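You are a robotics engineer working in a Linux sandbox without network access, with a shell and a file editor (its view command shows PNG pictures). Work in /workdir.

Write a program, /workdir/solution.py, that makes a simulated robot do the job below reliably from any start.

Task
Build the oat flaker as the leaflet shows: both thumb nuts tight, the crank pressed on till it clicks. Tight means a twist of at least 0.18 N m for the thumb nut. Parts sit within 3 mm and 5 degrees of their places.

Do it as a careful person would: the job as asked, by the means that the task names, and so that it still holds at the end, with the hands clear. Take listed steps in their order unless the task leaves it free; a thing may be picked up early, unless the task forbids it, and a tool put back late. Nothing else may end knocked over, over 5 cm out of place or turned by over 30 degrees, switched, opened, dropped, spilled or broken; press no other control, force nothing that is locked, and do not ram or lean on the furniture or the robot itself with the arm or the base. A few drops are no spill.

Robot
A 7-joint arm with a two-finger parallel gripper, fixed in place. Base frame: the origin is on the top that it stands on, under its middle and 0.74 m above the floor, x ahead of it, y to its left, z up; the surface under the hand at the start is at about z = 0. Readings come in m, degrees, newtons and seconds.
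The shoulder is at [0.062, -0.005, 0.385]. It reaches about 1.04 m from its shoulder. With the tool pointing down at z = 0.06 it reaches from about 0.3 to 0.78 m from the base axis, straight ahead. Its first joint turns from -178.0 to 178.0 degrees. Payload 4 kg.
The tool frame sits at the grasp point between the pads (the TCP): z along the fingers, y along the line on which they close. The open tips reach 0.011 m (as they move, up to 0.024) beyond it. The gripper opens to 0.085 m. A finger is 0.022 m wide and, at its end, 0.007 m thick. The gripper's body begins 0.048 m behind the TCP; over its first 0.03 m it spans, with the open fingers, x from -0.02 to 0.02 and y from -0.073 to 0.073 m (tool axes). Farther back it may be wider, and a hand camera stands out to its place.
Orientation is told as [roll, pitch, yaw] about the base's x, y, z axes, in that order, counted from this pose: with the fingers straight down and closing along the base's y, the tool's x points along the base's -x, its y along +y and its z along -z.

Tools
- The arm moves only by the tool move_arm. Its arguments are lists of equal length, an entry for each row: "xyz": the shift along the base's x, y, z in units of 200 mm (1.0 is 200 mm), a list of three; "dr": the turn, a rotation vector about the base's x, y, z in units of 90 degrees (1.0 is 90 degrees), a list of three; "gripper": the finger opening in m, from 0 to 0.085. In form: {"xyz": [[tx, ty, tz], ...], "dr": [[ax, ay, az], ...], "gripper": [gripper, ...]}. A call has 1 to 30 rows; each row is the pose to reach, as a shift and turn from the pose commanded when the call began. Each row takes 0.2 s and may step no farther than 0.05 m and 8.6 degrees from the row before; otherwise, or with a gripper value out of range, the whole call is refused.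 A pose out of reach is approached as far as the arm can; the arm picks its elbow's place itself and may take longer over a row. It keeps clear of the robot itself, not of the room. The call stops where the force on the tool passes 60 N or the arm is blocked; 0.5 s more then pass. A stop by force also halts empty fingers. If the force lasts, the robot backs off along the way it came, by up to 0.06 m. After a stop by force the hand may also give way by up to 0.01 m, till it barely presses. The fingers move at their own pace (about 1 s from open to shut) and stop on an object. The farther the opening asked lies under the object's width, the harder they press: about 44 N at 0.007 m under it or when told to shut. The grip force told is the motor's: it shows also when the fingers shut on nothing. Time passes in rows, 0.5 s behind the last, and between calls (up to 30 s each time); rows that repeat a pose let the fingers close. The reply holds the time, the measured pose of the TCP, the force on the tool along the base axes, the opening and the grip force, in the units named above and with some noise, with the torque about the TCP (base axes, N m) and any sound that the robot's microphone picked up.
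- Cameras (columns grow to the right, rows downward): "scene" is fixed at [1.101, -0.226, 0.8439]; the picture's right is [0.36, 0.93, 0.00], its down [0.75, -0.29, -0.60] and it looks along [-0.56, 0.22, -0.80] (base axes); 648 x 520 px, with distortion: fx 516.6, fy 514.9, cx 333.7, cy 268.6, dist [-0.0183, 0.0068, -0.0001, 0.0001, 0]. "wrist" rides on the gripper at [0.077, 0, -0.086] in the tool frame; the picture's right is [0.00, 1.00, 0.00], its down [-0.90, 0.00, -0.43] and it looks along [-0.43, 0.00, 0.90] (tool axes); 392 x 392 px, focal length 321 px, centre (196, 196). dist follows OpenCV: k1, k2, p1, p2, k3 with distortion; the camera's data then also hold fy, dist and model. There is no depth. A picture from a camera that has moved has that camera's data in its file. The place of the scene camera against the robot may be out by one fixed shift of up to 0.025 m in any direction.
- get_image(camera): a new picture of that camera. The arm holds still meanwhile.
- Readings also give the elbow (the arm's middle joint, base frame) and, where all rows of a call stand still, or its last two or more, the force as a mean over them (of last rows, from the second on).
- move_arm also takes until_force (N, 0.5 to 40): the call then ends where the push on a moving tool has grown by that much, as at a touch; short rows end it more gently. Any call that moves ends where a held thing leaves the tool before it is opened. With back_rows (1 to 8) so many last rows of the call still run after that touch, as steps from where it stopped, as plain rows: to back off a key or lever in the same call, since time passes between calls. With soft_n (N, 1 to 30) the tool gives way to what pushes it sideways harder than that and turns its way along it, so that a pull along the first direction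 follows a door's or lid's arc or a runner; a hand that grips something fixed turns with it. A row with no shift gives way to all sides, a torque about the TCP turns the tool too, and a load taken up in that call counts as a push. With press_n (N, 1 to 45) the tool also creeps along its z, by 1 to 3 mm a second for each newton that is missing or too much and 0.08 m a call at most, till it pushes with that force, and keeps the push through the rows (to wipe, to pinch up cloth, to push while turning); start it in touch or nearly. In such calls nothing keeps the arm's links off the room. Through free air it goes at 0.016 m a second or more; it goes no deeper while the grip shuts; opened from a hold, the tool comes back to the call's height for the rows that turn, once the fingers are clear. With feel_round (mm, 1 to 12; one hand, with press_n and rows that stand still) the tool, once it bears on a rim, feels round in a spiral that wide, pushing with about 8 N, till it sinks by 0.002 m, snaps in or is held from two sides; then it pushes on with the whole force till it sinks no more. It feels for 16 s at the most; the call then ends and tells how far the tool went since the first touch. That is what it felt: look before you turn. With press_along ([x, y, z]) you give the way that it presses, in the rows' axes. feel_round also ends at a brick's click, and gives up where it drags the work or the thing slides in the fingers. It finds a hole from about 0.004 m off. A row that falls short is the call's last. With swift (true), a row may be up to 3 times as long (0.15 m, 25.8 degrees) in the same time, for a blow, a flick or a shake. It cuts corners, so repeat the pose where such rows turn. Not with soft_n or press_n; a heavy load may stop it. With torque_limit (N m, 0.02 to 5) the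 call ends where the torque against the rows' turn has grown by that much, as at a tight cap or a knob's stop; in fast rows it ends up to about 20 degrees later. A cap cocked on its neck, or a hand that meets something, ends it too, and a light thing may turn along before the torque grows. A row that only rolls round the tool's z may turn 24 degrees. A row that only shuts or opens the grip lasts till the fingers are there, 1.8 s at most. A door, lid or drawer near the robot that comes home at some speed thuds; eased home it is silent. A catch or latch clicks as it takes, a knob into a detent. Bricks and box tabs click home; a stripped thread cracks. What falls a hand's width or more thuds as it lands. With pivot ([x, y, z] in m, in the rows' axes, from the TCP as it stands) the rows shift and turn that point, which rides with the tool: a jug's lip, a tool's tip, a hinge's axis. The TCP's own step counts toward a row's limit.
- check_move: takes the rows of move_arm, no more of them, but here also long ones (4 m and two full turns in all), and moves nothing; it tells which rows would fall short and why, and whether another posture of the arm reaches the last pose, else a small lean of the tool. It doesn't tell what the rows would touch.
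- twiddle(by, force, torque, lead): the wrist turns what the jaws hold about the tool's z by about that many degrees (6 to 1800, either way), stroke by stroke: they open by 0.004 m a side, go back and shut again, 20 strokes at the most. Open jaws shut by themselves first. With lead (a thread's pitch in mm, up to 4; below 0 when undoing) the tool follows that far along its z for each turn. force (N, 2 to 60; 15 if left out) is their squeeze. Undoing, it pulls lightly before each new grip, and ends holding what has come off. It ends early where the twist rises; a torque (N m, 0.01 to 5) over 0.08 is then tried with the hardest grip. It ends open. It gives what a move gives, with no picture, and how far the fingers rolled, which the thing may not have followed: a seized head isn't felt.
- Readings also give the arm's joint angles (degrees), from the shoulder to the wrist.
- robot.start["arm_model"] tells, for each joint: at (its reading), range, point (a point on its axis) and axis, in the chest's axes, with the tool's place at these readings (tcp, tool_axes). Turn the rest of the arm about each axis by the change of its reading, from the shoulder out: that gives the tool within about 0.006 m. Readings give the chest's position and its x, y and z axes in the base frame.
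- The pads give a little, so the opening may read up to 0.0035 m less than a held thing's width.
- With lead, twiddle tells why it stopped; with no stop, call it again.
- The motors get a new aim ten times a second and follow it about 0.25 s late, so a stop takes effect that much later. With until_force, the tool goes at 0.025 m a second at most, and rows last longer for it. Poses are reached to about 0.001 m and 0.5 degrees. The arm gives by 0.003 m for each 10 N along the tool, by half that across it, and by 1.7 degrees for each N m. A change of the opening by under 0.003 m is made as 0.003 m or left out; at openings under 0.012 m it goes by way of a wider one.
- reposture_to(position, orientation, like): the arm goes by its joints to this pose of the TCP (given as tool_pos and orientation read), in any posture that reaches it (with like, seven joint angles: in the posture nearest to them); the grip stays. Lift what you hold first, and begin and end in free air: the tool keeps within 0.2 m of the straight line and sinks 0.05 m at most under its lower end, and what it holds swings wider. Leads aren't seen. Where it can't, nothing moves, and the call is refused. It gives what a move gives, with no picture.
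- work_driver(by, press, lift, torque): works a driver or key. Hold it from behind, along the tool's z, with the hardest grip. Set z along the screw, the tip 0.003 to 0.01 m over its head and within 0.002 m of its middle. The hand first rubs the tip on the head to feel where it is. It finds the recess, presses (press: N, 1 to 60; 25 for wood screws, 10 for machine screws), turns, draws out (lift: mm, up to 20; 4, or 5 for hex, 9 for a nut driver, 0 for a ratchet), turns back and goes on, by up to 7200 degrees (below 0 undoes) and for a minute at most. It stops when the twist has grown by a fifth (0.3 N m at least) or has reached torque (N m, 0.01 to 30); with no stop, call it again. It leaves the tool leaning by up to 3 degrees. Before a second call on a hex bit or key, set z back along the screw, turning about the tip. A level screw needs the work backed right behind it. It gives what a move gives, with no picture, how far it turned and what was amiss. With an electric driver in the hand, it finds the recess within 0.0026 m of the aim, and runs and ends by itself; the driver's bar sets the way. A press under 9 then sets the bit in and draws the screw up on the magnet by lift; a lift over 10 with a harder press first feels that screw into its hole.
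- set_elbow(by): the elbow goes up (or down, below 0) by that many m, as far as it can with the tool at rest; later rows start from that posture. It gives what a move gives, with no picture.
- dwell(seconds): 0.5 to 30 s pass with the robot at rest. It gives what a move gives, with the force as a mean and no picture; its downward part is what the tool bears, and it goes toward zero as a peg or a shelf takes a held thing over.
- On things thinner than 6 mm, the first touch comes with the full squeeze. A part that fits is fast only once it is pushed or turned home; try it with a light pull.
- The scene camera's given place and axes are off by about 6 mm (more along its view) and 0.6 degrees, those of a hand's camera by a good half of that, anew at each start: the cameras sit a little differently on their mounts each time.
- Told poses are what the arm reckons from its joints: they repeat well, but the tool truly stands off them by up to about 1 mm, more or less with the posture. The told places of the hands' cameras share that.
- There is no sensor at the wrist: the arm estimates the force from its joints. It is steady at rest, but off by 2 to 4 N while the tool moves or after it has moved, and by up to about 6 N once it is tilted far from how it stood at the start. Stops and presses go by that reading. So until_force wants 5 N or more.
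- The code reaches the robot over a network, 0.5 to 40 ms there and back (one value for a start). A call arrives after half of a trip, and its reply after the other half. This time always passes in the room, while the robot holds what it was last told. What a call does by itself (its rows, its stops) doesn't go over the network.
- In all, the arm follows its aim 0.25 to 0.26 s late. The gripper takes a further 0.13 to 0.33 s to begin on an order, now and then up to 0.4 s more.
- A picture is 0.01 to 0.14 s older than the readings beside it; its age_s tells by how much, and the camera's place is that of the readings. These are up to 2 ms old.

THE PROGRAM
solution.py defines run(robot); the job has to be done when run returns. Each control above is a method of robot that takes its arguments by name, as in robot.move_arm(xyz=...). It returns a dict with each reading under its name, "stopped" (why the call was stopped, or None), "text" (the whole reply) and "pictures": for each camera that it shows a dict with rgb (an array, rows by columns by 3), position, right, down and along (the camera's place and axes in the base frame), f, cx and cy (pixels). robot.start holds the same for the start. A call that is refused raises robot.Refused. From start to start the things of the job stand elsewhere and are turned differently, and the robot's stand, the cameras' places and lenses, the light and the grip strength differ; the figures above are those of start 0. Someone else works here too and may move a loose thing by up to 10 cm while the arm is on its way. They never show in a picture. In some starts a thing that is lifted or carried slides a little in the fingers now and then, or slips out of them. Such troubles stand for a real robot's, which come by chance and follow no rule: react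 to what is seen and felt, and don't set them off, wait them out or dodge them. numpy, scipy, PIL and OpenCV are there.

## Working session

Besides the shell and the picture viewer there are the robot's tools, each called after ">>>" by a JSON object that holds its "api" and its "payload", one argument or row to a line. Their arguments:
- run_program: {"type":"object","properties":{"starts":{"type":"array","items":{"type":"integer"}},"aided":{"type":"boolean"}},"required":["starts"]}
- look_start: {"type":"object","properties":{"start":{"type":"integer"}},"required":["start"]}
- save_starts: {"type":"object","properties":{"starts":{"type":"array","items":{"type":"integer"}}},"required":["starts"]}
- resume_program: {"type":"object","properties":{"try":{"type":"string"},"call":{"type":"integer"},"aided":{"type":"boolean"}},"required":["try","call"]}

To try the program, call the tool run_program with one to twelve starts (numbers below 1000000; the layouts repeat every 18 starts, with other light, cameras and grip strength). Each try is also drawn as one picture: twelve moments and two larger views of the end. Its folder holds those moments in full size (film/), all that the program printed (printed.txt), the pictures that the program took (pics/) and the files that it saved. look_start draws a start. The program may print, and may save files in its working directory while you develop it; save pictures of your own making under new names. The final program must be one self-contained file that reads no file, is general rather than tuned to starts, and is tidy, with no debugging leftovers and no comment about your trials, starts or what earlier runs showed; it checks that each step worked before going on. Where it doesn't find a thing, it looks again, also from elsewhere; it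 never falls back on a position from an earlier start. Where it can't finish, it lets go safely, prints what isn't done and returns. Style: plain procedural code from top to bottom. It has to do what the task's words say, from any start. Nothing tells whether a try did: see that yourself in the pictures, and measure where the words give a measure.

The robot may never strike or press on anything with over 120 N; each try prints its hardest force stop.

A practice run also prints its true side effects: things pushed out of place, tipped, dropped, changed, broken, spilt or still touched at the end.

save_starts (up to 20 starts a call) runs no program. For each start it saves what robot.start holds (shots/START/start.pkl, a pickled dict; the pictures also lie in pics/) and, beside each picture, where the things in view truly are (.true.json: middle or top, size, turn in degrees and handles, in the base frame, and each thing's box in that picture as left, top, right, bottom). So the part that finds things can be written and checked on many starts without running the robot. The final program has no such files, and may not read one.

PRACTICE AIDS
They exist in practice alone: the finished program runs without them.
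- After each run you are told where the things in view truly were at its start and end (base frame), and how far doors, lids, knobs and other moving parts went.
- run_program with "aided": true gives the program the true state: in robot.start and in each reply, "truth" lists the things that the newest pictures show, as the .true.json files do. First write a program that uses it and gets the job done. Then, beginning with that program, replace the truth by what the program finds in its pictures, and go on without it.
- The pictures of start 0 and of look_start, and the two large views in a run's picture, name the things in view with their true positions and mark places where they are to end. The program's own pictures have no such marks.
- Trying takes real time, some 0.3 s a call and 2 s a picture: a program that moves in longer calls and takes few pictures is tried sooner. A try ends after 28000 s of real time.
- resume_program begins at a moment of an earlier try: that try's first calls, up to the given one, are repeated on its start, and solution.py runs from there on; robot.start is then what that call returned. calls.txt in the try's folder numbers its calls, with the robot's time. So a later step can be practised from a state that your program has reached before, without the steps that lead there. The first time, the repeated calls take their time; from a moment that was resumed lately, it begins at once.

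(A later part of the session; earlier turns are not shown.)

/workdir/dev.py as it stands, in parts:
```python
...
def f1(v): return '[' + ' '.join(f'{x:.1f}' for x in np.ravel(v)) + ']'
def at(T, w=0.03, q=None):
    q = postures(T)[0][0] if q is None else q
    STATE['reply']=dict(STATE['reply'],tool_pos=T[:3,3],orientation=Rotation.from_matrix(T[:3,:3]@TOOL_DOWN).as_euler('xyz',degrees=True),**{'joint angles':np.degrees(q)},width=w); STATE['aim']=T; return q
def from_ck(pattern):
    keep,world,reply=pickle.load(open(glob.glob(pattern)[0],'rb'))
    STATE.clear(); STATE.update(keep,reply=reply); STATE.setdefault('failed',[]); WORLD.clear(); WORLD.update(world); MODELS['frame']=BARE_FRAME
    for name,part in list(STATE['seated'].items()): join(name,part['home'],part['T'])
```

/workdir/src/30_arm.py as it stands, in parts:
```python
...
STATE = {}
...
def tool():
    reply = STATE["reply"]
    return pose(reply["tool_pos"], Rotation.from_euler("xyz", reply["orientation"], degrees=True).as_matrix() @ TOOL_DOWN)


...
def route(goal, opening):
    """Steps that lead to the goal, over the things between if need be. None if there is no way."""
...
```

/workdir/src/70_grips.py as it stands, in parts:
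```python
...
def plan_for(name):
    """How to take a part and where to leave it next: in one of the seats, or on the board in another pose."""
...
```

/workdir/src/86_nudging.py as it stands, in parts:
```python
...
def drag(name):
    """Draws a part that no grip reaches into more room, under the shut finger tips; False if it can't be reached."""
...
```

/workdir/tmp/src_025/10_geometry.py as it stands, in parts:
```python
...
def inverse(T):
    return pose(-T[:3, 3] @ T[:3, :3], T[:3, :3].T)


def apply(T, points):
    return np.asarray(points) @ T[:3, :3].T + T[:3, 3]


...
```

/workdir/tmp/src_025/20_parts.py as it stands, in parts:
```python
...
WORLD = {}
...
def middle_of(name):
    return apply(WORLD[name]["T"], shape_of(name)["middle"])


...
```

```bash
cd /workdir && cat src/90_main* src/87_fast* src/86_nud*
```

```text
# ---------------------------------------------------------------- the job

ORDER = ["scoop", "bearing 1", "bearing 2", "idle roller", "drive roller", "keeper 1", "keeper 2", "bridge",
         "nut 1", "nut 2", "hopper", "lid", "crank"]


def transfer(name, plan):
    """Takes a part to a better place on the board, or into its seat; gives the seat if it was made fast there."""
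    kind, stop = KINDS[name], plan["leave"]
    if not take(name, plan):
        STATE["failed"].append(plan["take"]["tool"])
        return None
    if stop["seat"] is None:
        if not set_down(stop):
            STATE["failed"].append(stop["tool"])
            put_aside()
        return None
    home = stop["seat"]["home"]
    if kind != "crank":
        home = home @ inverse(stop["seat"]["T"]) @ stop["part"]
    if not bring_to_seat(stop) or kind == "crank" and not press_on():
        STATE["failed"].append(stop["tool"])
        lost_at_seat = not holding() and gap(stop["tool"], tool())[0] < 0.07
        back_out(stop)
        put_aside()
        locate_frame()
        if not lost_at_seat:
            return None
        fast = kind not in ("nut", "crank")
    elif kind == "nut":
        fast = screw_down(name, home)
    else:
        let_go(stop["opening"])
        fast = kind != "crank" or STATE["clicked"] or push_home(home)
    put(name, kind, WORLD["frame"]["T"] @ home)
    if not fast:
        locate_frame()
        put(name, kind, WORLD["frame"]["T"] @ home)
    return home if fast else None


def install(name):
    """Gets one part from wherever it lies into its seat."""
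    for _ in range(14):
        steady_frame()
        follow_board()
        if not locate(name):
            raise Stuck(f"the {KINDS[name]} was not found")
        home = threaded_on(name)
        if home is not None:
            fast = push_home(home) if name == "crank" else screw_again(name, home)
        else:
            plan = plan_for(name)
            if plan is None:
                drag(name)
                continue
            home = transfer(name, plan)
            fast = home is not None
        if fast and check_seat(name, home):
            return
    raise Stuck(f"the {KINDS[name]} could not be brought into its seat")


def run(robot):
    connect(robot)
    try:
        take_stock()
        for name in ORDER:
            install(name)
        print("The oat flaker is built.")
    except (Stuck, robot.Refused) as reason:
        print(f"Stopped: {reason}. Not fitted:", ", ".join(name for name in ORDER if name not in STATE["seated"]))
        if STATE["held"]:
            put_aside()
    feel(shifted(tool(), 0.05 * Z), 5 * MM)


# ---------------------------------------------------------------- the thumb nuts and the crank

PITCH = 1.25  # mm
THREAD_START = 8.3 * MM  # above a nut's seat


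def twist(by, torque):
    """Turns the nut between the fingers; gives how far they rolled with it, and whether the twist rose to the torque."""
    reply = STATE["robot"].twiddle(by=by, force=15, torque=torque, lead=PITCH if by > 0 else -PITCH)
    note(reply)
    STATE["opening"] = max(width(), 0.038)
    if width() < 0.035:
        fingers(0.038)
    why = str(reply.get("stopped"))
    return reply.get("fingers rolled", 0) * ("nothing" not in why), "rose to the torque" in why


def round_nut(home, height, R):
    """The tool pose, turned much like R, whose pads cover a nut that stands so high above its seat."""
    frame = WORLD["frame"]["T"]
    return pose(apply(frame, home[:3, 3] + (height + 3 * MM + tip_reach(0.0254)) * Z), aligning(R[:, 2], -frame[:3, 2]) @ R)


def screw_down(name, home):
    """Runs the nut that is between the fingers down its stud and tightens it; False if it didn't get tight.

    The strokes may drag the frame along, so the hand is centred on the stud anew between them."""
    STATE["held"], turned = None, 0

    def strokes(by, torque):
        nonlocal turned
        rolled, rose = twist(by, torque)
        turned += rolled
        height = max(0, THREAD_START - turned / 360 * PITCH * MM)
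        put(name, "nut", WORLD["frame"]["T"] @ shifted(home, height * Z))
        see_frame([snap()])
        settle(round_nut(home, height, tool()[:3, :3]))
        return rolled, rose

    for by in (120, 360, 600, 600, 600, 540, 360):
        rolled, rose = strokes(by, 0.24)
        if rose or rolled < by / 2:
            break
    tight = (rose or rolled > 0) and any(strokes(40, torque)[1] for torque in (0.34, 0.26, 0.21, 0.19))
    move(tool() @ pose(-BACK_OFF * Z), step=0.012)
    return tight


def screw_again(name, home):
    """Goes back to a nut that is on its stud but not tight in its seat, eases it and screws it down anew."""
    height = np.clip(apply(inverse(WORLD["frame"]["T"]), WORLD[name]["T"][:3, 3])[2] - home[2, 3], 0, THREAD_START)
    tools = np.array([round_nut(home, height, spin(Z, yaw) @ TOOL_DOWN) for yaw in range(0, 360, 30)])
    q, ok = postures(tools)
    goal = tools[np.argmin(np.abs(q[:, 6]) + 10 * ~ok)]
    if not travel(goal @ pose(-BACK_OFF * Z), 0.042) or feel(goal, 4 * MM, 8) > 2 * MM:
        return False
    twist(-200, 0.6)
    return screw_down(name, home)


def press_on():
    """Pushes the held crank along the shaft until it clicks; False if it isn't even on the shaft.

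    After the click the roller is eased back to the middle of its end play."""
    along = -WORLD["frame"]["T"][:3, 0]
    for push in (7, 11):
        feel(shifted(tool(), 9 * MM * along), 1.5 * MM, push)
        if STATE["clicked"]:
            move(shifted(tool(), -2 * MM * along))
            return True
    here = shifted(tool(), -MM * along)
    move(here)
    borne = feel(shifted(here, -6 * MM * Z), 1.5 * MM, 6) > 2 * MM
    move(here)
    return borne and holding()


def push_home(home):
    """Pushes with the finger tips on the hub of the crank that hangs on the shaft; False if it didn't go home."""
    frame = WORLD["frame"]["T"]
    put("crank", "crank", frame @ home)
    STATE["clicked"] = False
    for yaw, lean in itertools.product((180, 0), (0, 15, 30)):
        R = spin(Y, lean) @ spin(Z, yaw) @ TOOL_DOWN
        goal = frame @ pose(home[:3, 3] + (0.033, 0, -0.007) - tip_reach(0) * R[:, 2], R)
        ready = shifted(goal, 0.028 * frame[:3, 0])
        if postures([goal, ready])[1].all() and travel(shifted(ready, 0.04 * Z), 0):
            feel(ready, 4 * MM)
            left = feel(shifted(goal, -8 * MM * frame[:3, 0]), 2 * MM, 8)
            if not STATE["clicked"]:
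                left = feel(shifted(goal, -8 * MM * frame[:3, 0]), MM, 8)
            move(ready, step=0.012)
            move(shifted(ready, 0.05 * Z))
            return STATE["clicked"] or 2 * MM < left < 9 * MM
    return False


def threaded_on(name):
    """The seat of a nut that is on its stud, or of the crank when it is on the shaft; else None."""
    at = apply(inverse(WORLD["frame"]["T"]), WORLD[name]["T"][:3, 3])
    axis = {"nut": Z, "crank": X}.get(KINDS[name])
    for home in free_homes(KINDS[name]) if axis is not None else ():
        off = at - home[:3, 3]
        if np.linalg.norm(np.cross(off, axis)) < 4 * MM and -7 * MM < off @ axis < 13 * MM:
            return home
    return None


# ---------------------------------------------------------------- pushing things with the finger tips

def tips_at(point, R, opening, towards):
    """The tool pose at which the finger tips, where they stand out farthest in a direction, are at a point."""
    half = opening / 2 + 7.5 * MM
    corners = np.array([(x, y, tip_reach(opening)) for x in (-0.011, 0.011) for y in (-half, half)]) @ R.T
    ahead = corners @ towards
    return pose(point - corners[ahead > ahead.max() - MM].mean(0), R)


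def can_follow(tools, opening, skip):
    """Whether the hand can go through the tool poses without touching anything but what is skipped."""
    path = np.concatenate([line(a, b, 0.01) for a, b in zip(tools, tools[1:])])
    q, ok = postures(path[0])
    return ok[0] and line_reachable(path, q[0]) and hand_clearance(path, opening, skip) > 1.5 * MM


def steady_frame():
    """Shoves the frame a little further onto the board if it stands so far over the edge that a push would tip it.

    That is done only while it is light, for with the rollers in it would take the board along."""
    frame, board = WORLD["frame"]["T"], WORLD["board"]["T"]
    across = apply(inverse(board), frame[:3, 3])[1]
    if abs(across) < 0.086 or len(STATE["seated"]) > 3 or STATE["shoves"] > 2:
        return
    inward = -np.sign(across) * board[:3, 1]
    side = min((0.07 * X, -0.07 * X, 0.06 * Y, -0.06 * Y), key=lambda side: frame[:3, :3] @ unit(side) @ inward)
    push, skin = -unit(frame[:3, :3] @ side * (1, 1, 0)), apply(frame, MODELS["frame"]["skin"])
    far = min((abs(across) - 0.056) / (push @ inward), 0.039 - gap(frame, STATE["frame at start"])[0])
    while far > 0 and clearance(skin + np.linspace(0.3, 1, 4)[:, None, None] * far * push, FLOOR + ("frame",)) < 4 * MM:
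        far -= 4 * MM
    for high, lean, opening, facing in itertools.product((3, 5), (18, 12, 25, 6), (0.07, 0.03), (-1, 1)) if far > 0.015 else ():
        R = spin(np.cross(push, Z), lean) @ np.c_[facing * push, facing * np.cross(-Z, push), -Z]
        touch = tips_at(np.r_[apply(frame, side)[:2], BOARD_TOP + high * MM], R, opening, push - 0.5 * Z)
        above, ready, end = [shifted(touch, shift) for shift in (0.06 * Z - 0.012 * push, -0.012 * push, far * push)]
        if (can_follow([above, ready, shifted(touch, -4 * MM * push)], opening, ())
                and can_follow([touch, end], opening, ("frame",)) and travel(above, opening)):
            for _ in range(3 if feel(ready, 4 * MM) < 3 * MM else 0):
                if feel(end, 3 * MM, 22) < 4 * MM or STATE["reply"].get("stopped"):
                    break
            moved = max(0, (tool()[:3, 3] - touch[:3, 3]) @ push)
            move(ready)
            move(above)
            STATE["shoves"] += 1
            put("frame", "frame", pose(frame[:3, 3] + moved * push, aligning(frame[:3, 2], Z) @ frame[:3, :3]))
            if not measure_frame():
                locate_frame()
            return


def drags(name):
    """The shifts that would bring a part into more room or nearer without running it into anything, the best first.

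    They keep away from the ends of the table and from its edge opposite the leaflet."""
    skin = apply(WORLD[name]["T"], shape_of(name)["skin"])
    skip = (name, "table") + ("board",) * bool(skin[:, 2].min() > BOARD_TOP - 3 * MM)
    least = min(clearance(skin, skip), 2 * MM) - MM
    back = inverse(WORLD["board"]["T"])
    leaflet_side = np.sign(apply(back, middle_of("leaflet"))[1])
    options = []
    for a, far in itertools.product(range(0, 360, 15), (0.02, 0.04, 0.08, 0.12)):
        shift = far * heading(a)
        middle = middle_of(name) + shift
        if clearance(skin + np.arange(0.005, far + MM, 0.005)[:, None, None] * heading(a), skip) > least:
            u, v, _ = apply(back, middle)
            reach = np.linalg.norm((middle - STATE["arm"]["point"][1])[:2])
            merit = clearance(skin + shift, skip) - 0.03 * far - max(0, reach - 0.68, 0.3 - reach)
            merit -= 3 * max(0, abs(u) - 0.47, -leaflet_side * v - 0.16, leaflet_side * v - 0.24)
            options.append((merit + RANDOM.uniform(0, 3 * MM), shift))
    return [shift for _, shift in sorted(options, key=lambda option: -option[0])]


def drag(name):
    """Draws a part that no grip reaches into more room, under the shut finger tips; False if it can't be reached."""
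    skin, middle = apply(WORLD[name]["T"], shape_of(name)["skin"]), middle_of(name)
    top = skin[np.argmax(skin[:, 2] - 0.4 * np.linalg.norm((skin - middle)[:, :2], axis=1))]
    top = skin[(skin[:, 2] > top[2] - MM) & (np.linalg.norm(skin - top, axis=1) < 0.012)].mean(0)
    leans = [spin(np.cross(middle, Z), tilt) for tilt in (0, 15, 25, 35)]
    for shift, lean, yaw in itertools.product(drags(name)[:10], leans, range(0, 360, 15)):
        touch = tips_at(top + 2.5 * MM * unit(shift), lean @ spin(Z, yaw) @ TOOL_DOWN, 0, -Z)
        above = shifted(touch, 0.05 * Z)
        if (can_follow([above, touch, shifted(touch, shift)], 0, (name,))
                and can_follow([above, shifted(touch, 4 * MM * Z)], 0, ()) and travel(above, 0)):
            feel(shifted(touch, -3 * MM * Z), 3 * MM, 5)
            move(STATE["aim"], rest=3, press_n=8, press_along=(-Z).tolist())
            move(shifted(STATE["aim"], shift), step=3 * MM, press_n=8, press_along=(-Z).tolist())
            move(shifted(tool(), 0.05 * Z), step=0.012)
            put(name, KINDS[name], shifted(WORLD[name]["T"], 0.9 * shift))
            return True
    return False
```

```bash
cd /workdir && cat src/85_hand* src/80_watch*
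```

```text
# ---------------------------------------------------------------- taking and leaving parts

# In mm: how far aside and how high a seated part may seem to be, and how far its seat truly lets it move.
LEEWAY = {"scoop": (2.3, 3, 2.3), "idle roller": (4, 4.2, (2, 0.3, 0)), "drive roller": (4, 4.2, (2, 0.3, 0)),
          "nut": (3, 3, 0), "hopper": (3.5, 3, 1), "lid": (4, 3, 2), "crank": (5, 3.5, (2, 0, 0))}


def feel(goal, step=2 * MM, limit=7):
    """Moves gently, and stops at a touch; gives the distance that was left."""
    move(goal, step=step, until_force=limit)
    return gap(goal, tool())[0]


def holding():
    """Whether the fingers still stand at the held part's width."""
    return -4.5 * MM < width() - STATE["held"]["width"] < 3 * MM


def held_corners():
    return apply(tool() @ STATE["held"]["grip"], MODELS[STATE["held"]["kind"]]["corners"])


def lift():
    """Raises the held part off what it lay on, and clear of the frame's pins if it was among them."""
    frame, corners = WORLD["frame"]["T"], held_corners()
    if (np.abs(apply(inverse(frame), corners.mean(0))[:2]) > (0.07, 0.06)).any():
        return move(shifted(tool(), 0.04 * Z), step=0.008)
    rise = apply(frame, MODELS["frame"]["corners"])[:, 2].max() + 0.015 - corners[:, 2].min()
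    return feel(shifted(tool(), max(rise, 0.03) * frame[:3, 2]), 5 * MM, 12) < 3 * MM


def take(name, plan):
    """Picks a part up; False if it isn't in the hand afterwards."""
    kind, goal, opening = KINDS[name], plan["take"]["tool"], plan["take"]["opening"]
    back = pose(-BACK_OFF * Z)
    if not travel(goal @ back, opening):
        return False
    before = WORLD[name]["T"]
    T, quality = fit(kind, before, [snap()], (name,), trust((0.3, 0.3, 2), (2, 2, 0.3)) + spin_lock(kind, before))
    if quality < 0.35 or gap(T, before)[0] > 5 * MM:
        return False
    goal = T @ inverse(before) @ goal
    settle(goal @ back)
    if feel(goal, 4 * MM, 8) < 2 * MM:
        fingers(0)
        STATE["held"] = {"name": name, "kind": kind, **plan["hold"]}
        STATE["held"]["grip"] = pose(apply(inverse(tool()), goal[:3, 3]) * (1, 0, 1)) @ plan["hold"]["grip"]
        if holding():
            del WORLD[name]
            if lift() and holding() and see_grip(snap()) > 0.4:
                return True
            put(name, kind, T)
            if holding():
                feel(goal, 4 * MM)
        STATE["held"] = None
        fingers(opening)
    move(tool() @ back, step=0.012)
    return False


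def let_go(opening):
    """Opens the fingers and backs away along them."""
    held, STATE["held"] = STATE["held"], None
    put(held["name"], held["kind"], tool() @ held["grip"])
    fingers(opening)
    move(tool() @ pose(-BACK_OFF * Z), step=0.012)


def set_down(stop):
    """Leaves the held part on the board; False if the hand couldn't get there."""
    held = STATE["held"]
    if not travel(shifted(stop["part"] @ inverse(held["grip"]), 0.04 * Z)) or not holding():
        return False
    see_grip(snap())
    goal = stop["part"] @ inverse(held["grip"])
    settle(shifted(goal, 0.012 * Z))
    feel(shifted(goal, -0.5 * MM * Z), 1.5 * MM, 6)
    let_go(stop["opening"])
    return True


def put_aside():
    """Frees the hand: sets down what it still holds, wherever there is room."""
    held = STATE["held"]
    for spot in free_spots(held["name"]):
        stop = holding() and best_stop(held["name"], resting_stops(held["name"], spot), held["index"])
        if stop and set_down(stop):
            return
    if holding():
        feel(shifted(tool(), Z * (BOARD_TOP - held_corners()[:, 2].min())), 4 * MM)
        let_go(min(0.085, held["width"] + 0.012))
    else:
        STATE["held"], STATE["lost"][held["name"]] = None, tool()[:3, 3]


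def work_in(goal, along):
    """Slides the held part to its goal, and feels round for the way wherever it catches; with a nut it always does.

    Feeling round may leave the hand astray, so the part is set straight after it, and turned a little if it stays caught."""
    held, stalls = STATE["held"], 0

    def off():
        return (tool() @ held["grip"] - goal)[:3, 3]

    STATE["clicked"] = False
    for near in {"nut": (-3, 2.5, 3.5, 3.5), "crank": (6,) * 4, "keeper": (6,) * 7}.get(held["kind"], (2.8,) * 6):
        feel(shifted(STATE["aim"], (max(-off() @ along, 0) + 0.5 * MM) * along), 3 * MM, 6)
        caught_at = off() @ along
        if not holding() or STATE["clicked"] or caught_at > -near * MM:
            return holding() and (STATE["clicked"] or caught_at < 6 * MM)
        if move(STATE["aim"], rest=2, press_n=9, feel_round=3, press_along=along.tolist()):
            feel(shifted(STATE["aim"], -3 * MM * along), MM, 2)
        if not holding() or STATE["clicked"]:
            return holding()
        see_grip(snap())
        stalls = stalls + 1 if off() @ along < min(caught_at + 2 * MM, -near * MM, -2.5 * MM) else 0
        aside = off() - (off() @ along) * along
        excess = unit(aside) * max(0, np.linalg.norm(aside) - 2.5 * MM)
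        wiggle = spin(along, 1.3 * ((stalls + 1) // 2) * (-1) ** stalls)
        straight = pose(goal[:3, 3] + off() - excess, wiggle @ goal[:3, :3]) @ inverse(held["grip"])
        if gap(straight, tool())[1] > 10:
            return False
        if gap(straight, tool())[0] > MM or gap(straight, tool())[1] > 0.7:
            feel(straight, 2 * MM, 12)
    return False


def bring_to_seat(stop):
    """Carries the held part along its seat's path, looking at part and frame on the way."""
    held, seat = STATE["held"], stop["seat"]
    release = inverse(WORLD["frame"]["T"]) @ stop["part"]

    def aim(shift):
        return WORLD["frame"]["T"] @ pose(shift) @ release @ inverse(held["grip"])

    if not travel(aim(seat["shifts"][0])):
        return False
    for count, shift in enumerate(seat["shifts"]):
        if count and feel(aim(shift), 5 * MM) > 2.5 * MM or not holding():
            return False
        if count < 2:
            view = snap()
            if see_grip(view) < 0.4 or not see_frame([view]):
                return False
            settle(aim(shift))
    return work_in(WORLD["frame"]["T"] @ shifted(release, -seat["spare"] * Z), -unit(seat["path"][-1]))


def back_out(stop):
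    """Draws the hand back out of a seat that the part didn't go into."""
    out = unit(stop["seat"]["path"][-1])
    left = (stop["tool"][:3, 3] + stop["seat"]["path"][0] - tool()[:3, 3]) @ out
    if left > 0 and gap(stop["tool"], tool())[0] < 0.15:
        feel(shifted(tool(), left * out), 5 * MM, 20)


def check_seat(name, home):
    """Looks, twice if in doubt, whether a part that was let go sits in its seat, and if so counts it to the frame."""
    kind = KINDS[name]
    aside, high, play = LEEWAY.get(kind, (3.5, 3.5, 0.4))
    for slants in ((35, 50), (20, 40, 55)):
        put(name, kind, WORLD["frame"]["T"] @ home)
        views = views_round(middle_of(name), 0.21, slants, (name,))
        if not (views and see_frame(views)):
            locate_frame()
            continue
        frame = WORLD["frame"]["T"]
        if kind == "crank":
            guesses = [frame @ home @ pose(out * MM * X) @ turn(X, a)
                       for out in (0, 7) for a in (0, 15, -15, 35, -35, 60, -60, 90, -90)]
        else:
            guesses = [frame @ pose(above * MM * Z) @ home for above in (0, 5, 9, 20, 30, 41)]
        T, quality = max((fit(kind, guess, views, (name,), trust(3, 3) + spin_lock(kind, guess)) for guess in guesses),
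                         key=lambda found: found[1] - 0.05 * (gap(found[0], guesses[0])[0] > 3 * MM))
        put(name, kind, T)
        off = difference(inverse(frame) @ T, home)[3:] / MM
        askew = angle(T[:3, 0], frame[:3, 0]) if kind == "crank" else gap(T, frame @ home)[1]
        misfit = max(np.hypot(*off[:2]) / aside, abs(off[2]) / high, askew / (8 if kind in ("nut", "crank") else 4))
        if quality > 0.45 and misfit < 1:
            join(name, home, shifted(home, np.clip(off, -np.array(play), play) * (MM, MM, 0)))
            return True
        if quality > 0.6 and misfit > 1.7:
            break
    return False


# ---------------------------------------------------------------- keeping track of things

SURE = 0.55
SEEMS_NEARER = 1.1 * MM  # by so much a part in the fingers looks nearer to the camera than it is


class Stuck(Exception):
    """The job can't go on."""


def views_round(target, reach, slants, skip=(), earlier=()):
    """Pictures of a target from several sides, after the earlier ones."""
    views = list(earlier)
    for slant in slants:
        view = look(target, reach, slant, views, skip)
        views += [view] if view else []
    return views


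def survey(slant, aside=0.03):
    """Pictures all along the board."""
    stops = [(u, aside * (-1) ** k, BOARD_TOP) for k, u in enumerate(np.linspace(-0.42, 0.42, 7))]
    views = []
    for stop in sorted(apply(WORLD["board"]["T"], stops), key=np.linalg.norm):
        view = look(stop, 0.45, slant, views[-1:])
        views += [view] if view else []
    return views


def take_stock():
    """Finds the board, the leaflet and the parts, and how the camera sits."""
    pictures = STATE["robot"].start["pictures"]
    STATE["told mount"] = STATE["mount"] = inverse(tool()) @ camera_pose(pictures["wrist"])
    put("board", "board", board_in_scene(view_of(pictures["scene"])))
    put("unknown", "unknown", WORLD["board"]["T"])
    put("room", "room", WORLD["board"]["T"])
    move(shifted(tool(), Z * max(0, 0.34 - tool()[2, 3])))
    views = survey(16)
    del WORLD["unknown"]
    find_board(views)
    put("room", "room", WORLD["board"]["T"])
    find_leaflet(views)
    large = ["frame", "hopper", "bridge", "lid"]
    for name in large:
        find(name, views)
    if "frame" not in WORLD and find("frame", survey(28, 0.08)) < 0.45:
        raise Stuck("the frame was not found")
    close = views_round(middle_of("frame"), 0.24, (10, 45, 45, 45), ("frame",))
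    calibrate(views + close, [name for name in ["board"] + large if name in WORLD])
    for name in KINDS:
        find(name, views + close if name == "frame" else views)
    calibrate(views + close, [name for name in ["board", *KINDS] if name in WORLD])
    STATE["frame at start"] = STATE["frame at survey"] = WORLD["frame"]["T"]
    for name, kind in (("bridge", "rest"), ("idle roller", "cradle"), ("drive roller", "cradle")):
        if name in WORLD:
            along = unit(WORLD[name]["T"][:3, 0] * (1, 1, 0))
            put(f"{name}'s {kind}", kind, pose((*middle_of(name)[:2], BOARD_TOP), np.c_[along, np.cross(Z, along), Z]))


def audit(views):
    """Forgets the loose parts that the views should show but don't."""
    for name in [name for name in KINDS if name in WORLD and name != "frame"]:
        points = apply(WORLD[name]["T"], shape_of(name)["patches"][0])
        showing = [view for view in views
                   if (in_picture(view, pixels(view, points)) & ~covered(view, points, (name,))).mean() > 0.7]
        if showing and colouring(KINDS[name], WORLD[name]["T"], showing, (name,)) < 0.15:
            del WORLD[name]


def inspect(name, anywhere):
    """Finds from close by how a part lies near its noted place, with more pictures while in doubt; gives how well it was seen."""
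    kind, views = KINDS[name], []
    for slants in ((20, 40), (55, 30), (45, 60)):
        centre = middle_of(name)
        views = views_round(centre, 0.15 + 1.1 * shape_of(name)["radius"], slants, (name,), views)
        found = recognise(name, centre, views, anywhere=anywhere)
        for place in likely_places(name, kind, views, 2) if found["quality"] < 0.7 else ():
            found = max(found, recognise(name, place, views), key=lambda result: result["score"])
        if found["quality"] < 0.42:
            break
        T, margin = which_way_round(name, found["T"], views) if kind in ("nut", "bearing") else (found["T"], 1)
        put(name, kind, T)
        if np.linalg.norm(middle_of(name) - centre) > 0.01:
            views = []
        elif margin > (0.25 if kind == "nut" else 0.12) and found["quality"] > SURE:
            break
    return found["quality"]


def locate(name):
    """Makes sure from close by where a part lies, and searches for it if it isn't where it was."""
    last = STATE["lost"].pop(name, None)
    for attempt in range(5):
        if name in WORLD:
            last = middle_of(name)
            if inspect(name, last[2] > 0.06 or attempt > 1) > SURE - 0.03 * attempt:
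                return True
            del WORLD[name]
        for home in free_homes(KINDS[name]) if attempt == 1 and name != "frame" else ():
            put(name, KINDS[name], WORLD["frame"]["T"] @ home)
            if inspect(name, True) > SURE + 0.05:
                return True
            del WORLD[name]
        if attempt == 0 and last is not None:
            views = views_round(last * (1, 1, 0), 0.38, (15, 30, 30))
        else:
            views = survey(12 + 6 * attempt, 0.1 * (-1) ** attempt)
        audit(views)
        for lost in [name] + [other for other in KINDS if other != name]:
            if lost not in WORLD and lost not in STATE["seated"] and lost != (STATE["held"] or {}).get("name"):
                find(lost, views)
    return False


def spin_lock(kind, T):
    """The weight that keeps a round part from turning about its axis in a fit."""
    turns = (0.1, 1e3, 1e3) if "roller" in kind else (1e3, 1e3, 0.1 if kind in ROUND else 1e3)
    return trust(turns, 1e3, T[:3, :3])


def see_grip(view):
    """Measures how the held part sits between the fingers; gives how well it was seen.

    One picture tells little of depth, so the part keeps its depth in the fingers unless it has clearly slid."""
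    held, axes = STATE["held"], view["tool"][:3, :3]
    shape, pads = MODELS[held["kind"]], pose(held["centre"])

    def shown(T):
        return outline(shape, T, view, (id(shape),))[1].sum()

    def fitted(slip, turns, depth):
        guess = view["tool"] @ slip @ held["grip"]
        lever = apply(view["tool"], held["centre"]) - guess[:3, 3]
        prior = trust(turns, (3, 0.3, depth), axes, lever) + spin_lock(held["kind"], guess)
        T, quality = fit(held["kind"], guess, [view], (id(shape),), prior, (4, 3, 2, 2, 1.5, 1.5, 1, 1))
        return T, quality * min(1, 1.1 * np.sqrt(shown(T) / expected))

    expected = shown(view["tool"] @ held["grip"])
    if expected < 25:
        return 0.5
    (T, quality), free = fitted(pose(), 0.15, 0.03), fitted(pose(), (0.15, 6, 0.15), 3)
    for x, z, pitch in ((0, 0, 0), (0, 0, 9), (0, 0, -9), (0, 5, 0), (5, 0, 0), (-5, 0, 0), (0, -4, 0), (0, 9, 0),
                        (0, 0, 20), (0, 0, -20), (0, 0, 35), (0, 0, -35)):
        if max(quality, free[1]) > 0.72:
            break
        other = fitted(pose(np.array((x, 0, z)) * MM) @ pads @ turn(Y, pitch) @ inverse(pads), (2, 6, 1), 3)
        if other[1] > max(quality, free[1], 0.55) + 0.08:
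            free = other
    slid = shifted(free[0], axes @ unit((held["centre"] - STATE["mount"][:3, 3]) * (1, 0, 1)) * SEEMS_NEARER)
    off, turned = gap(slid @ inverse(held["grip"]) @ pads, T @ inverse(held["grip"]) @ pads)
    if max(off, np.radians(turned) * shape["radius"]) > 2.5 * MM and free[1] > quality + 0.04:
        T = slid
    quality = max(quality, free[1])
    if quality > 0.4:
        held["grip"] = inverse(view["tool"]) @ T
        view["holding"] = ((shape, T),)
    return quality


def see_frame(views):
    """Measures the frame's pose anew; False if it isn't near where it was. It keeps its height and tilt unless it has rocked."""
    before = WORLD["frame"]["T"]
    T, quality = fit("frame", before, views, ("frame",), trust(1, 3))
    for far, count in ((0.006, 6), (0.012, 12), (0.018, 16)):
        for a in np.arange(count) * 360 / count if quality < 0.7 else ():
            other = fit("frame", shifted(before, far * heading(a)), views, ("frame",), trust((1, 1, 2), 3))
            if other[1] > quality + 0.06:
                T, quality = other
    if angle(T[:3, 2], before[:3, 2]) < {1: 1.5, 2: 0.9}.get(len(views), 0):
        steady = nudged(before, difference(T, before) * (0, 0, 1, 1, 1, 0))
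        T, quality = fit("frame", steady, views, ("frame",), trust((0.005, 0.005, 2), (3, 3, 0.01)), (3, 2, 1.5, 1, 1))
    if quality > 0.5:
        put("frame", "frame", T)
    return quality > 0.5


def locate_frame():
    if not see_frame(views_round(middle_of("frame"), 0.26, (25, 45), ("frame",))):
        if not locate("frame"):
            raise Stuck("the frame is lost")
        measure_frame()


def measure_frame():
    return see_frame(views_round(middle_of("frame"), 0.24, (10, 45, 45, 45), ("frame",)))


def follow_board():
    """Where the frame has moved, the board may have slid along, with all that lies on it."""
    if gap(WORLD["frame"]["T"], STATE["frame at survey"])[0] < 0.01:
        return
    before, STATE["frame at survey"] = WORLD["board"]["T"], WORLD["frame"]["T"]
    riding = [name for name in WORLD if name not in (*FLOOR, "frame", "room") and off_board(middle_of(name)) < 0]
    find_board(survey(16))
    for name in riding:
        WORLD[name]["T"] = WORLD["board"]["T"] @ inverse(before) @ WORLD[name]["T"]
```

```bash
cd /workdir && cat build.py dev_log.py && cat t17.py && cat both.sh lg.sh && cat dev.py
```

```text
"""python build.py [--stop NAME] [--resume runs/X/ck_..pkl] [--extra file] [--final]"""
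import sys,glob,pickle,zlib,base64,re,os
a=sys.argv[1:]; opt=lambda k: a[a.index(k)+1] if k in a else None
s=''.join(open(f).read() for f in sorted(glob.glob('/workdir/src/*.py')))
if '--final' not in a:
    d=open('/workdir/dev_log.py').read()
    if opt('--stop'): d=d.replace('STOP_AFTER = None','STOP_AFTER = %r'%opt('--stop'))
    if opt('--resume'):
        f=glob.glob(opt('--resume'))[0]; n=int(re.search(r'ck_(\d+)',f).group(1))
        d=d.replace('RESUME = None','RESUME = %r'%base64.b64encode(zlib.compress(pickle.dumps((n,pickle.load(open(f,'rb')))))))
        print('resume',os.path.basename(os.path.dirname(f)),'call',n)
    s+=d
    if opt('--extra'): s+='\n\n'+open(opt('--extra')).read()
compile(s,'solution.py','exec'); open('/workdir/solution.py','w').write(s)


import pickle, time, base64, zlib
_LOG = open('log.txt', 'w', buffering=1); _N = [0]; _D = [0]
STOP_AFTER = None
RESUME = None
def log(*a): print(f"{STATE.get('reply', {}).get('time_s', 0):.0f}s #{_N[0]}", *a, file=_LOG)
def f1(v): return '[' + ' '.join(f'{x:.1f}' for x in np.ravel(v)) + ']'
def d6(A, B, axes=np.eye(3)):
    d = difference(A, B); return f"turn{f1(np.degrees(d[:3] @ axes))} shift{f1(1e3 * d[3:] @ axes)}"
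_USUAL = ('text', 'time_s', 'tool_pos', 'orientation', 'contact_force', 'mean force', 'wrist_torque', 'width', 'gripper_force', 'joint angles', 'elbow', 'chest position', 'chest axes', 'pictures', 'truth', 'taken')
class Spy:
    def __init__(s, r): s.r = r; s.start = r.start; s.Refused = r.Refused
    def __getattr__(s, n):
        def call(**k):
            _N[0] += 1; before = tool() if 'reply' in STATE else None
            try: out = getattr(s.r, n)(**k)
            except s.r.Refused as e: _N[0] -= 1; log('REFUSED', n, str(e)[:40], f1(np.degrees(joints())), f1(k.get('like', [])), f1(1e3 * tool()[:3, 3]), f1(1e3 * np.array(k.get('position', [])))); raise
            other = {a: b for a, b in out.items() if not a.startswith(('stopped', 'joints allow')) and a not in _USUAL}
            if n not in ('move_arm', 'get_image', 'reposture_to'): log('  ', n, k, str(out.get('stopped'))[:70], other, 'w', out.get('width'), 'tq', out.get('wrist_torque'))
            elif out.get('stopped') or other or 'short' in out['text'] or 'press_n' in k:
                log('  ', n, 'stopped:', str(out.get('stopped'))[:62], 'F', out.get('contact_force'), 'w', out.get('width'), other)
            if 'press_n' in k or n == 'twiddle': log('     moved (tool axes)', d6(pose(out['tool_pos'], Rotation.from_euler('xyz', out['orientation'], degrees=True).as_matrix() @ TOOL_DOWN), before, before[:3, :3]))
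            if n == 'get_image': STATE['last picture'] = out['pictures'][k['camera']]
            if 'truth' in out: STATE['truth'] = out['truth']
            return out
        return call
def _save(view, tag, extra=()):
    K = 2
    im = cv2.resize(np.clip(view['rgb'], 0, 255).astype(np.uint8), None, fx=K, fy=K, interpolation=cv2.INTER_CUBIC)
    items = [(n, MODELS[t['kind']], t['T'], (255, 0, 255)) for n, t in WORLD.items() if n in KINDS] + [('h', s, T, (0, 255, 0)) for s, T in view['holding']]
    for name, sh, T, col in items:
        idx, c = outline(sh, T, view, (name, id(sh)) if name == 'h' else (name,))
        for u in (pixels(view, apply(T, sh['point'][idx])) + 0.5) * K - 0.5: cv2.circle(im, tuple(int(round(x)) for x in u), 1, col, -1)
    _D[0] += 1; cv2.imwrite(f'd{_N[0]:04d}_{_D[0] % 10}_{tag}.jpg', im[:, :, ::-1], [1, 85])
def _wrap(name, after):
    inner = globals()[name]
    def outer(*a, **k):
        ctx = {'grip': STATE.get('held') and STATE['held']['grip'], 'frame': WORLD.get('frame', {}).get('T'), 't': time.process_time(), 'W': {n: t['T'] for n, t in WORLD.items()}}
        out = inner(*a, **k); after(out, ctx, *a, **k); return out
    globals()[name] = outer
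_TRUE = {'frame': 'flaker frame', 'scoop': 'flake scoop', 'bearing': 'bearing bar', 'keeper': 'keeper bar', 'bridge': 'bridge plate', 'lid': 'hopper lid', 'nut': 'thumb nut', 'crank': 'crank handle'}
def _err(kind, T, axes=np.eye(3)):
    ts = [np.array(t['centre']) for t in STATE.get('truth', ()) if t['name'] == _TRUE.get(kind, kind)]
    m = apply(T, (BARE_FRAME if kind == 'frame' else MODELS[kind])['middle'])
    if not ts: return ''
    t = min((t for t in STATE['truth'] if t['name'] == _TRUE.get(kind, kind)), key=lambda t: np.linalg.norm(t['centre'] - m))
    return 'ERR' + f1(1e3 * (m - t['centre']) @ axes) + f" tilt {angle(T[:3, 0 if kind == 'crank' or 'roller' in kind else 2], Z):.0f}/{t['tilt']}" 
_wrap('see_grip', lambda q, c, v: (log(f"   grip q={q:.2f}", d6(STATE['held']['grip'], c['grip']), _err(STATE['held']['kind'], v['tool'] @ STATE['held']['grip'], v['tool'][:3, :3])), _save(v, 'grip')))
_wrap('see_frame', lambda ok, c, vs: (log('   frame', ok, d6(WORLD['frame']['T'], c['frame'], c['frame'][:3, :3]), _err('frame', WORLD['frame']['T'], vs[-1]['tool'][:3, :3])), len(vs) > 1 or _save(vs[-1], 'frame')))
_wrap('views_round', lambda vs, c, *a, **k: STATE.update({'last views': vs}))
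_wrap('recognise', lambda r, c, n, *a, **k: STATE.get('stocked') and log(f"   recognise {n} q={r['quality']:.2f}", (f1(1e3 * apply(r['T'], MODELS[KINDS[n]]['middle'])), f"up {f1(r['T'][2, :3] * 10)}") if r['T'] is not None else ''))
_wrap('which_way_round', lambda r, c, n, T, vs: log(f"   way round margin {r[1]:.2f} views {len(vs)} turned {gap(r[0], T)[1]:.0f} up {f1(r[0][2, :3] * 10)}"))
_wrap('locate', lambda ok, c, n: log('  locate', n, ok, d6(WORLD[n]['T'], c['W'][n]) if n in WORLD and n in c['W'] else '', _err(KINDS[n], WORLD[n]['T']) if n in WORLD else ''))
_wrap('plan_for', lambda p, c, n: log('  plan', n, p and f"cost {p['cost']:.1f} x{p['transfers']} w{p['hold']['width'] * 1e3:.0f} G{f1(1e3 * inverse(p['hold']['grip'])[:3, 3])} dir{f1(10 * p['hold']['grip'][2, :3])} tilts {angle(p['take']['tool'][:3, 2], -Z):.0f},{angle(p['leave']['tool'][:3, 2], -Z):.0f} open {p['take']['opening'] * 1e3:.0f}", f"{time.process_time() - c['t']:.0f}s"))
_wrap('take', lambda ok, c, n, p: log('  take', n, ok, 'w', width(), 'F', STATE['reply']['gripper_force']))
_wrap('travel', lambda ok, c, *a, **k: ok or log('   travel failed'))
_wrap('feel', lambda left, c, *a, **k: log(f"   feel left {left * 1e3:.1f} F", f1(force())))
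for _n in ('set_down', 'put_aside', 'bring_to_seat', 'let_go'): _wrap(_n, lambda ok, c, *a, _n=_n, **k: log('  ' + _n, ok))
def _seat(ok, c, n, home):
    T = STATE['seated'][n]['T'] if ok else inverse(WORLD['frame']['T']) @ WORLD[n]['T'] if n in WORLD and 'frame' in WORLD else home
    log('  check_seat', n, ok, d6(T, home), STATE.pop('seat fit', ''), _err(KINDS[n], WORLD['frame']['T'] @ T) if 'frame' in WORLD else '')
    for v in STATE['last views']: _save(v, 'seat')
_wrap('check_seat', _seat)
_wrap('join', lambda r, c, n, home, T: n in c['W'] and STATE.update({'seat fit': 'seen ' + d6(inverse(WORLD['frame']['T']) @ c['W'][n], home)}))
def _stock(ok, c):
    STATE['stocked'] = True
    log('stock', ok, 'mount', d6(STATE['mount'], STATE['told mount']), 'missing', [n for n in KINDS if n not in WORLD])
_wrap('take_stock', _stock)
_snap = snap
def snap():
    v = _snap()
    with open('snaps.pkl', 'ab') as f:
        pickle.dump({'n': _N[0], 'pic': STATE['last picture'], 'tool': v['tool'], 'opening': v['opening'], 'held': STATE['held'] and dict(STATE['held']), 'mount': STATE['mount'],
                     'told mount': STATE['told mount'], 'world': {n: dict(t) for n, t in WORLD.items()}, 'seated': dict(STATE['seated'])}, f)
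    return v
class TooMany(Exception): pass
_TRIES = [0]; MAX_TRIES = 10
_locate = locate
def locate(name):
    _TRIES[0] += name != 'frame'
    if _TRIES[0] > MAX_TRIES: raise TooMany
    return _locate(name)
_install, _run, _take_stock, _connect = install, run, take_stock, connect
def _checkpoint(tag):
    keep = {k: v for k, v in STATE.items() if k not in ('robot', 'reply', 'truth', 'last picture', 'last views')}
    pickle.dump((keep, dict(WORLD), {k: v for k, v in STATE['reply'].items() if k != 'pictures'}), open(f"ck_{_N[0]:04d}_{tag.replace(' ', '')}.pkl", 'wb'))
def install(name):
    if name in STATE['seated']: return True
    _checkpoint(name); log('INSTALL', name)
    _TRIES[0] = 0
    try: _install(name)
    except (TooMany, Stuck) as e: log('FAILED', name, repr(e)); raise Stuck('dev: ' + repr(e))
    log('INSTALLED', name)
    if name == STOP_AFTER or name == 'crank': _checkpoint('end')
    if name == STOP_AFTER: raise Stuck('dev stop')
def _restore(robot):
    n, (keep, world, reply) = pickle.loads(zlib.decompress(base64.b64decode(RESUME)))
    _N[0] = n; STATE.clear(); STATE.update(keep, robot=robot, reply=reply); WORLD.clear(); WORLD.update(world)
    STATE.setdefault('failed', []); STATE.setdefault('clicked', False); STATE.setdefault('shoves', 0); STATE.setdefault('stops', 0); STATE.setdefault('frame at start', WORLD['frame']['T']); STATE.setdefault('frame at survey', WORLD['frame']['T'])
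    for name, part in list(STATE['seated'].items()): join(name, part['home'], part['T'] if abs(part['T'][2, 3] - part['home'][2, 3]) < 1e-6 else part['home'])
def run(robot):
    global take_stock, connect
    if RESUME: connect, take_stock = _restore, lambda: True
    _run(Spy(robot))
for _n in ('screw_down', 'screw_again', 'press_on', 'push_home', 'drag', 'measure_frame', 'locate_frame'): _wrap(_n, lambda ok, c, *a, _n=_n, **k: log('  ' + _n, ok))
_wrap('find_board', lambda r, c, vs: STATE.get('stocked') and log('  board', d6(WORLD['board']['T'], c['W']['board'])))
exec(open('dev.py').read())
def travel(goal,opening=None):
    r=route(goal,opening); print('  travel',f1(1e3*goal[:3,3]),'z',f1(10*goal[:3,2]),'x',f1(10*goal[:3,0]),opening,r is not None)
    if r: at(goal,opening)
    return r is not None
def move(goal,*a,**k): print('  move',f1(1e3*(goal[:3,3]-tool()[:3,3])),k.get('press_n','')); at(goal); return True
def feel(goal,*a): move(goal); return 0
def measure_frame(): return True
for i in (2,4,6,16):
    connect(FakeRobot(pickle.load(open(f'shots/{i}/start.pkl','rb')))); m,W=pickle.load(open(f'tmp/w{i}.pkl','rb')); WORLD.update(W); t0=time.time()
    print(i); steady_frame()
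    if i in (5,13):
        for n in ORDER[:6]:
            home=seats_for(KINDS[n])[0]['home']; join(n,home,home)
        print(drag('keeper 2'),time.time()-t0); p=plan_for('keeper 2'); print(p and (p['cost'],p['transfers']),time.time()-t0)
(timeout 570 python $1 'range(0,18,2)' > tmp/o1 2>&1 & timeout 570 python $1 'range(1,18,2)' > tmp/o2 2>&1; wait); cat tmp/o1 tmp/o2
# lg.sh run pattern-from [lines]
cut -c1-${W:-160} runs/$1/log.txt | sed 's/stopped: stopped in //; s/the force on the tool changed by as much as */touch /; s/it sank and bears again, or is held from two/sank/' | awk -v p="$2" '$0~p{f=1} f' | grep -v "${V:-let_go\|bring_to_seat True\|INSTALLED\|zzzz}" | head -${3:-60}
import os,glob,pickle,json,time
os.environ['OMP_NUM_THREADS']='1'; os.environ['OPENBLAS_NUM_THREADS']='1'
for _f in sorted(glob.glob('/workdir/src/*.py')): exec(compile(open(_f).read(),_f,'exec'))
class FakeRobot:
    def __init__(s,start): s.start=start
def truth_of(i):
    t={}
    for j in (i%18,i%18+18):
        for c in ('scene','wrist'):
            for k,x in enumerate(json.load(open(f'/workdir/shots/{j}/pics/000_{c}.true.json'))['things']):
                if not any(y['name']==x['name'] and np.abs(np.array(y['centre'])-x['centre']).max()<0.004 for y in t.values()): t[len(t)]=x
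    if i%18==8: t[99]=dict(name='flaker board',centre=[0.468,0.1,0.011],yaw=44,tilt=0)
    return list(t.values())
def data_of(i):
    f={0:'009_start18',12:'009_start30'}.get(i, f'010_start{i}' if i<9 else f'011_start{i}')
    d=pickle.load(open(f'/workdir/runs/{f}/data.pkl','rb'))
    for v in d['survey']+d['frame']+[v for _,vs in d['close'] for v in vs]:
        if v: v['rgb']=v['rgb'].astype(np.float32); v['tone']=16*np.sqrt(v['rgb']+10); v['holding']=()
    connect(FakeRobot(d['start'])); STATE['mount']=STATE['told mount']=d['mount']
    put('board','board',d['board'])
    for v in d['survey']+d['frame']+[v for _,vs in d['close'] for v in vs]: sort_colours(v)
    return d
def tile(ims,n,path):
    ims=[np.clip(i,0,255).astype(np.uint8) for i in ims]
    while len(ims)%n: ims.append(ims[0]*0)
    cv2.imwrite(path,np.vstack([np.hstack(ims[i:i+n]) for i in range(0,len(ims),n)])[:,:,::-1])

KIND={'flaker frame':'frame','flake scoop':'scoop','bearing bar':'bearing','keeper bar':'keeper','drive roller':'drive roller','idle roller':'idle roller','bridge plate':'bridge','hopper':'hopper','hopper lid':'lid','thumb nut':'nut','crank handle':'crank','flaker board':'board','flaker leaflet':'leaflet'}
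def truth_pose(t):
    k=KIND[t['name']]; R=spin(Z,t['yaw'])
    if k=='crank': R=R@spin(Z,-90)@spin(X,90)
    if 'roller' in k: R=R@spin(Z,90)
    if k=='board': return pose((*t['centre'][:2],0),R)
    return pose(np.array(t['centre'])-R@MODELS[k]['middle'],R)
def draw(view,things=None,K=1,skipself=True):
    im=cv2.resize(np.clip(view['rgb'],0,255).astype(np.uint8),None,fx=K,fy=K,interpolation=cv2.INTER_CUBIC)
    for name,th in (things or WORLD).items():
        if th['kind'] in ('table','stand','rest','cradle'): continue
        sh=MODELS[th['kind']]; idx,c=outline(sh,th['T'],view,(name,id(sh)))
        for u in (pixels(view,apply(th['T'],sh['point'][idx]))+0.5)*K-0.5: cv2.circle(im,tuple(int(round(x)) for x in u),0 if K<2 else 1,(255,0,255),-1)
    return im

def classes(v):
    C=np.array([(255,120,0),(255,255,0),(0,200,0),(255,0,0),(200,200,200),(0,80,80),(200,0,200),(20,40,110)],float)
    return np.einsum('chw,ck->hwk',v['colours'].reshape(8,392,392),C).clip(0,255)

def snaps_of(run):
    out=[]
    with open(f'/workdir/runs/{run}/snaps.pkl','rb') as f:
        while True:
            try: out.append(pickle.load(f))
            except EOFError: return out
def restore(s, mount=None):
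    """view and world as at that snap"""
    if 'arm' not in STATE: connect(FakeRobot(pickle.load(open('/workdir/shots/15/start.pkl','rb'))))
    WORLD.clear(); WORLD.update({n:dict(t) for n,t in s['world'].items()}); MODELS['frame']=BARE_FRAME; STATE['seated']={}
    for n,p in s['seated'].items(): join(n,p['home'],p['T'])
    STATE.update(held=s['held'] and dict(s['held']),mount=s['mount'] if mount is None else mount); STATE['told mount']=s['told mount']
    v=view_of(s['pic']); v.update(tool=s['tool'],opening=s['opening'],holding=())
    if s['held']: v['holding']=((MODELS[s['held']['kind']],s['tool']@s['held']['grip']),)
    sort_colours(v); return v
def f1(v): return '[' + ' '.join(f'{x:.1f}' for x in np.ravel(v)) + ']'
def at(T, w=0.03, q=None):
    q = postures(T)[0][0] if q is None else q
    STATE['reply']=dict(STATE['reply'],tool_pos=T[:3,3],orientation=Rotation.from_matrix(T[:3,:3]@TOOL_DOWN).as_euler('xyz',degrees=True),**{'joint angles':np.degrees(q)},width=w); STATE['aim']=T; return q
def from_ck(pattern):
    keep,world,reply=pickle.load(open(glob.glob(pattern)[0],'rb'))
    STATE.clear(); STATE.update(keep,reply=reply); STATE.setdefault('failed',[]); WORLD.clear(); WORLD.update(world); MODELS['frame']=BARE_FRAME
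    for name,part in list(STATE['seated'].items()): join(name,part['home'],part['T'])
```

```bash
cd /workdir && ls runs/025_start5/ck_* runs/025_start6/ck_* runs/025_start13/ck_* && cat > t32.py <<'E'
exec(open('dev.py').read())
import sys
def travel(goal,opening=None):
    r=route(goal,opening); print('  travel',f1(1e3*goal[:3,3]),'z',f1(10*goal[:3,2]),'x',f1(10*goal[:3,0]),opening,r is not None)
    if r: at(goal,opening)
    return r is not None
def move(goal,*a,**k): print('  move',f1(1e3*(goal[:3,3]-tool()[:3,3])),k.get('press_n','')); at(goal); return True
def feel(goal,*a): move(goal); return 0
def measure_frame(): return True
for pat,name in eval(sys.argv[1]):
    from_ck(pat); STATE.setdefault('shoves',0); STATE.setdefault('frame at start',WORLD['frame']['T']); t0=time.time()
    print(pat,name,f1(1e3*middle_of(name)),f1(1e3*apply(inverse(WORLD['board']['T']),middle_of(name))),'up',f1(10*WORLD[name]['T'][2,:3]))
    for k in range(3):
        p=plan_for(name); print(p and (p['cost'],p['transfers']),time.time()-t0)
        if p: break
        print(drag(name),f1(1e3*middle_of(name)),time.time()-t0)
E
(timeout 500 python t32.py "[('runs/025_start5/ck_*keeper2*','keeper 2'),('runs/025_start13/ck_*keeper2*','keeper 2')]" > tmp/o1 2>&1 & timeout 500 python t32.py "[('runs/025_start6/ck_*keeper1*','keeper 1'),('runs/025_start6/ck_*keeper2*','keeper 2')]" > tmp/o2 2>&1; wait); cat tmp/o1 tmp/o2
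```

```text
runs/025_start13/ck_0024_scoop.pkl
runs/025_start13/ck_0080_bearing1.pkl
runs/025_start13/ck_0110_bearing2.pkl
runs/025_start13/ck_0142_idleroller.pkl
runs/025_start13/ck_0171_driveroller.pkl
runs/025_start13/ck_0199_keeper1.pkl
runs/025_start13/ck_0228_keeper2.pkl
runs/025_start13/ck_0278_bridge.pkl
runs/025_start13/ck_0308_nut1.pkl
runs/025_start13/ck_0395_nut2.pkl
runs/025_start13/ck_0469_hopper.pkl
runs/025_start13/ck_0500_lid.pkl
runs/025_start13/ck_0529_crank.pkl
runs/025_start13/ck_0601_end.pkl
runs/025_start5/ck_0023_scoop.pkl
runs/025_start5/ck_0146_bearing1.pkl
runs/025_start5/ck_0177_bearing2.pkl
runs/025_start5/ck_0206_idleroller.pkl
runs/025_start5/ck_0235_driveroller.pkl
runs/025_start5/ck_0262_keeper1.pkl
runs/025_start5/ck_0294_keeper2.pkl
runs/025_start6/ck_0026_scoop.pkl
runs/025_start6/ck_0074_bearing1.pkl
runs/025_start6/ck_0104_bearing2.pkl
runs/025_start6/ck_0136_idleroller.pkl
runs/025_start6/ck_0167_driveroller.pkl
runs/025_start6/ck_0195_keeper1.pkl
runs/025_start6/ck_0253_keeper2.pkl
runs/025_start6/ck_0369_bridge.pkl
runs/025_start6/ck_0399_nut1.pkl
runs/025_start6/ck_0440_nut2.pkl
runs/025_start6/ck_0519_hopper.pkl
runs/025_start6/ck_0547_lid.pkl
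runs/025_start6/ck_0576_crank.pkl
runs/025_start6/ck_0630_end.pkl
runs/025_start5/ck_*keeper2* keeper 2 [395.5 752.7 6.6] [451.7 4.1 6.5] up [-9.8 -0.0 1.8]
None 2.7341604232788086
  travel [398.6 750.6 91.8] z [2.0 3.7 -9.1] x [-9.8 0.4 -2.0] 0 True
  move [0.0 0.0 -53.0] 
  move [0.0 0.0 0.0] 8
  move [-120.0 0.0 0.0] 8
  move [0.0 0.0 50.0] 
True [287.5 752.7 6.6] 3.0277199745178223
(np.float64(24.3599991173553), 2) 25.776683568954468
runs/025_start13/ck_*keeper2* keeper 2 [628.6 -316.5 6.7] [-269.2 128.7 6.7] up [-0.4 -0.0 10.0]
None 3.0404105186462402
  travel [627.6 -319.0 87.3] z [0.0 0.0 -10.0] x [7.1 -7.1 0.0] 0 True
  move [0.0 0.0 -53.0] 
  move [0.0 0.0 0.0] 8
  move [-20.7 -77.3 0.0] 8
  move [0.0 0.0 50.0] 
True [610.0 -386.0 6.7] 3.3446686267852783
(np.float64(6.831054073329268), 1) 6.381912469863892
runs/025_start6/ck_*keeper1* keeper 1 [746.0 -424.5 19.6] [296.6 -124.4 19.7] up [0.9 -2.6 9.6]
None 3.55470609664917
  travel [749.8 -411.5 103.9] z [3.7 -2.1 -9.1] x [-6.9 -7.2 -1.1] 0 True
  move [0.0 0.0 -53.0] 
  move [0.0 0.0 0.0] 8
  move [-120.0 0.0 0.0] 8
  move [0.0 0.0 50.0] 
True [638.0 -424.5 19.6] 4.027727127075195
(np.float64(17.86683190659886), 1) 22.28623652458191
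runs/025_start6/ck_*keeper2* keeper 2 [147.0 -219.6 20.6] [-302.2 81.0 20.5] up [-0.1 0.0 10.0]
(np.float64(8.882691782054307), 1) 1.306802749633789
```

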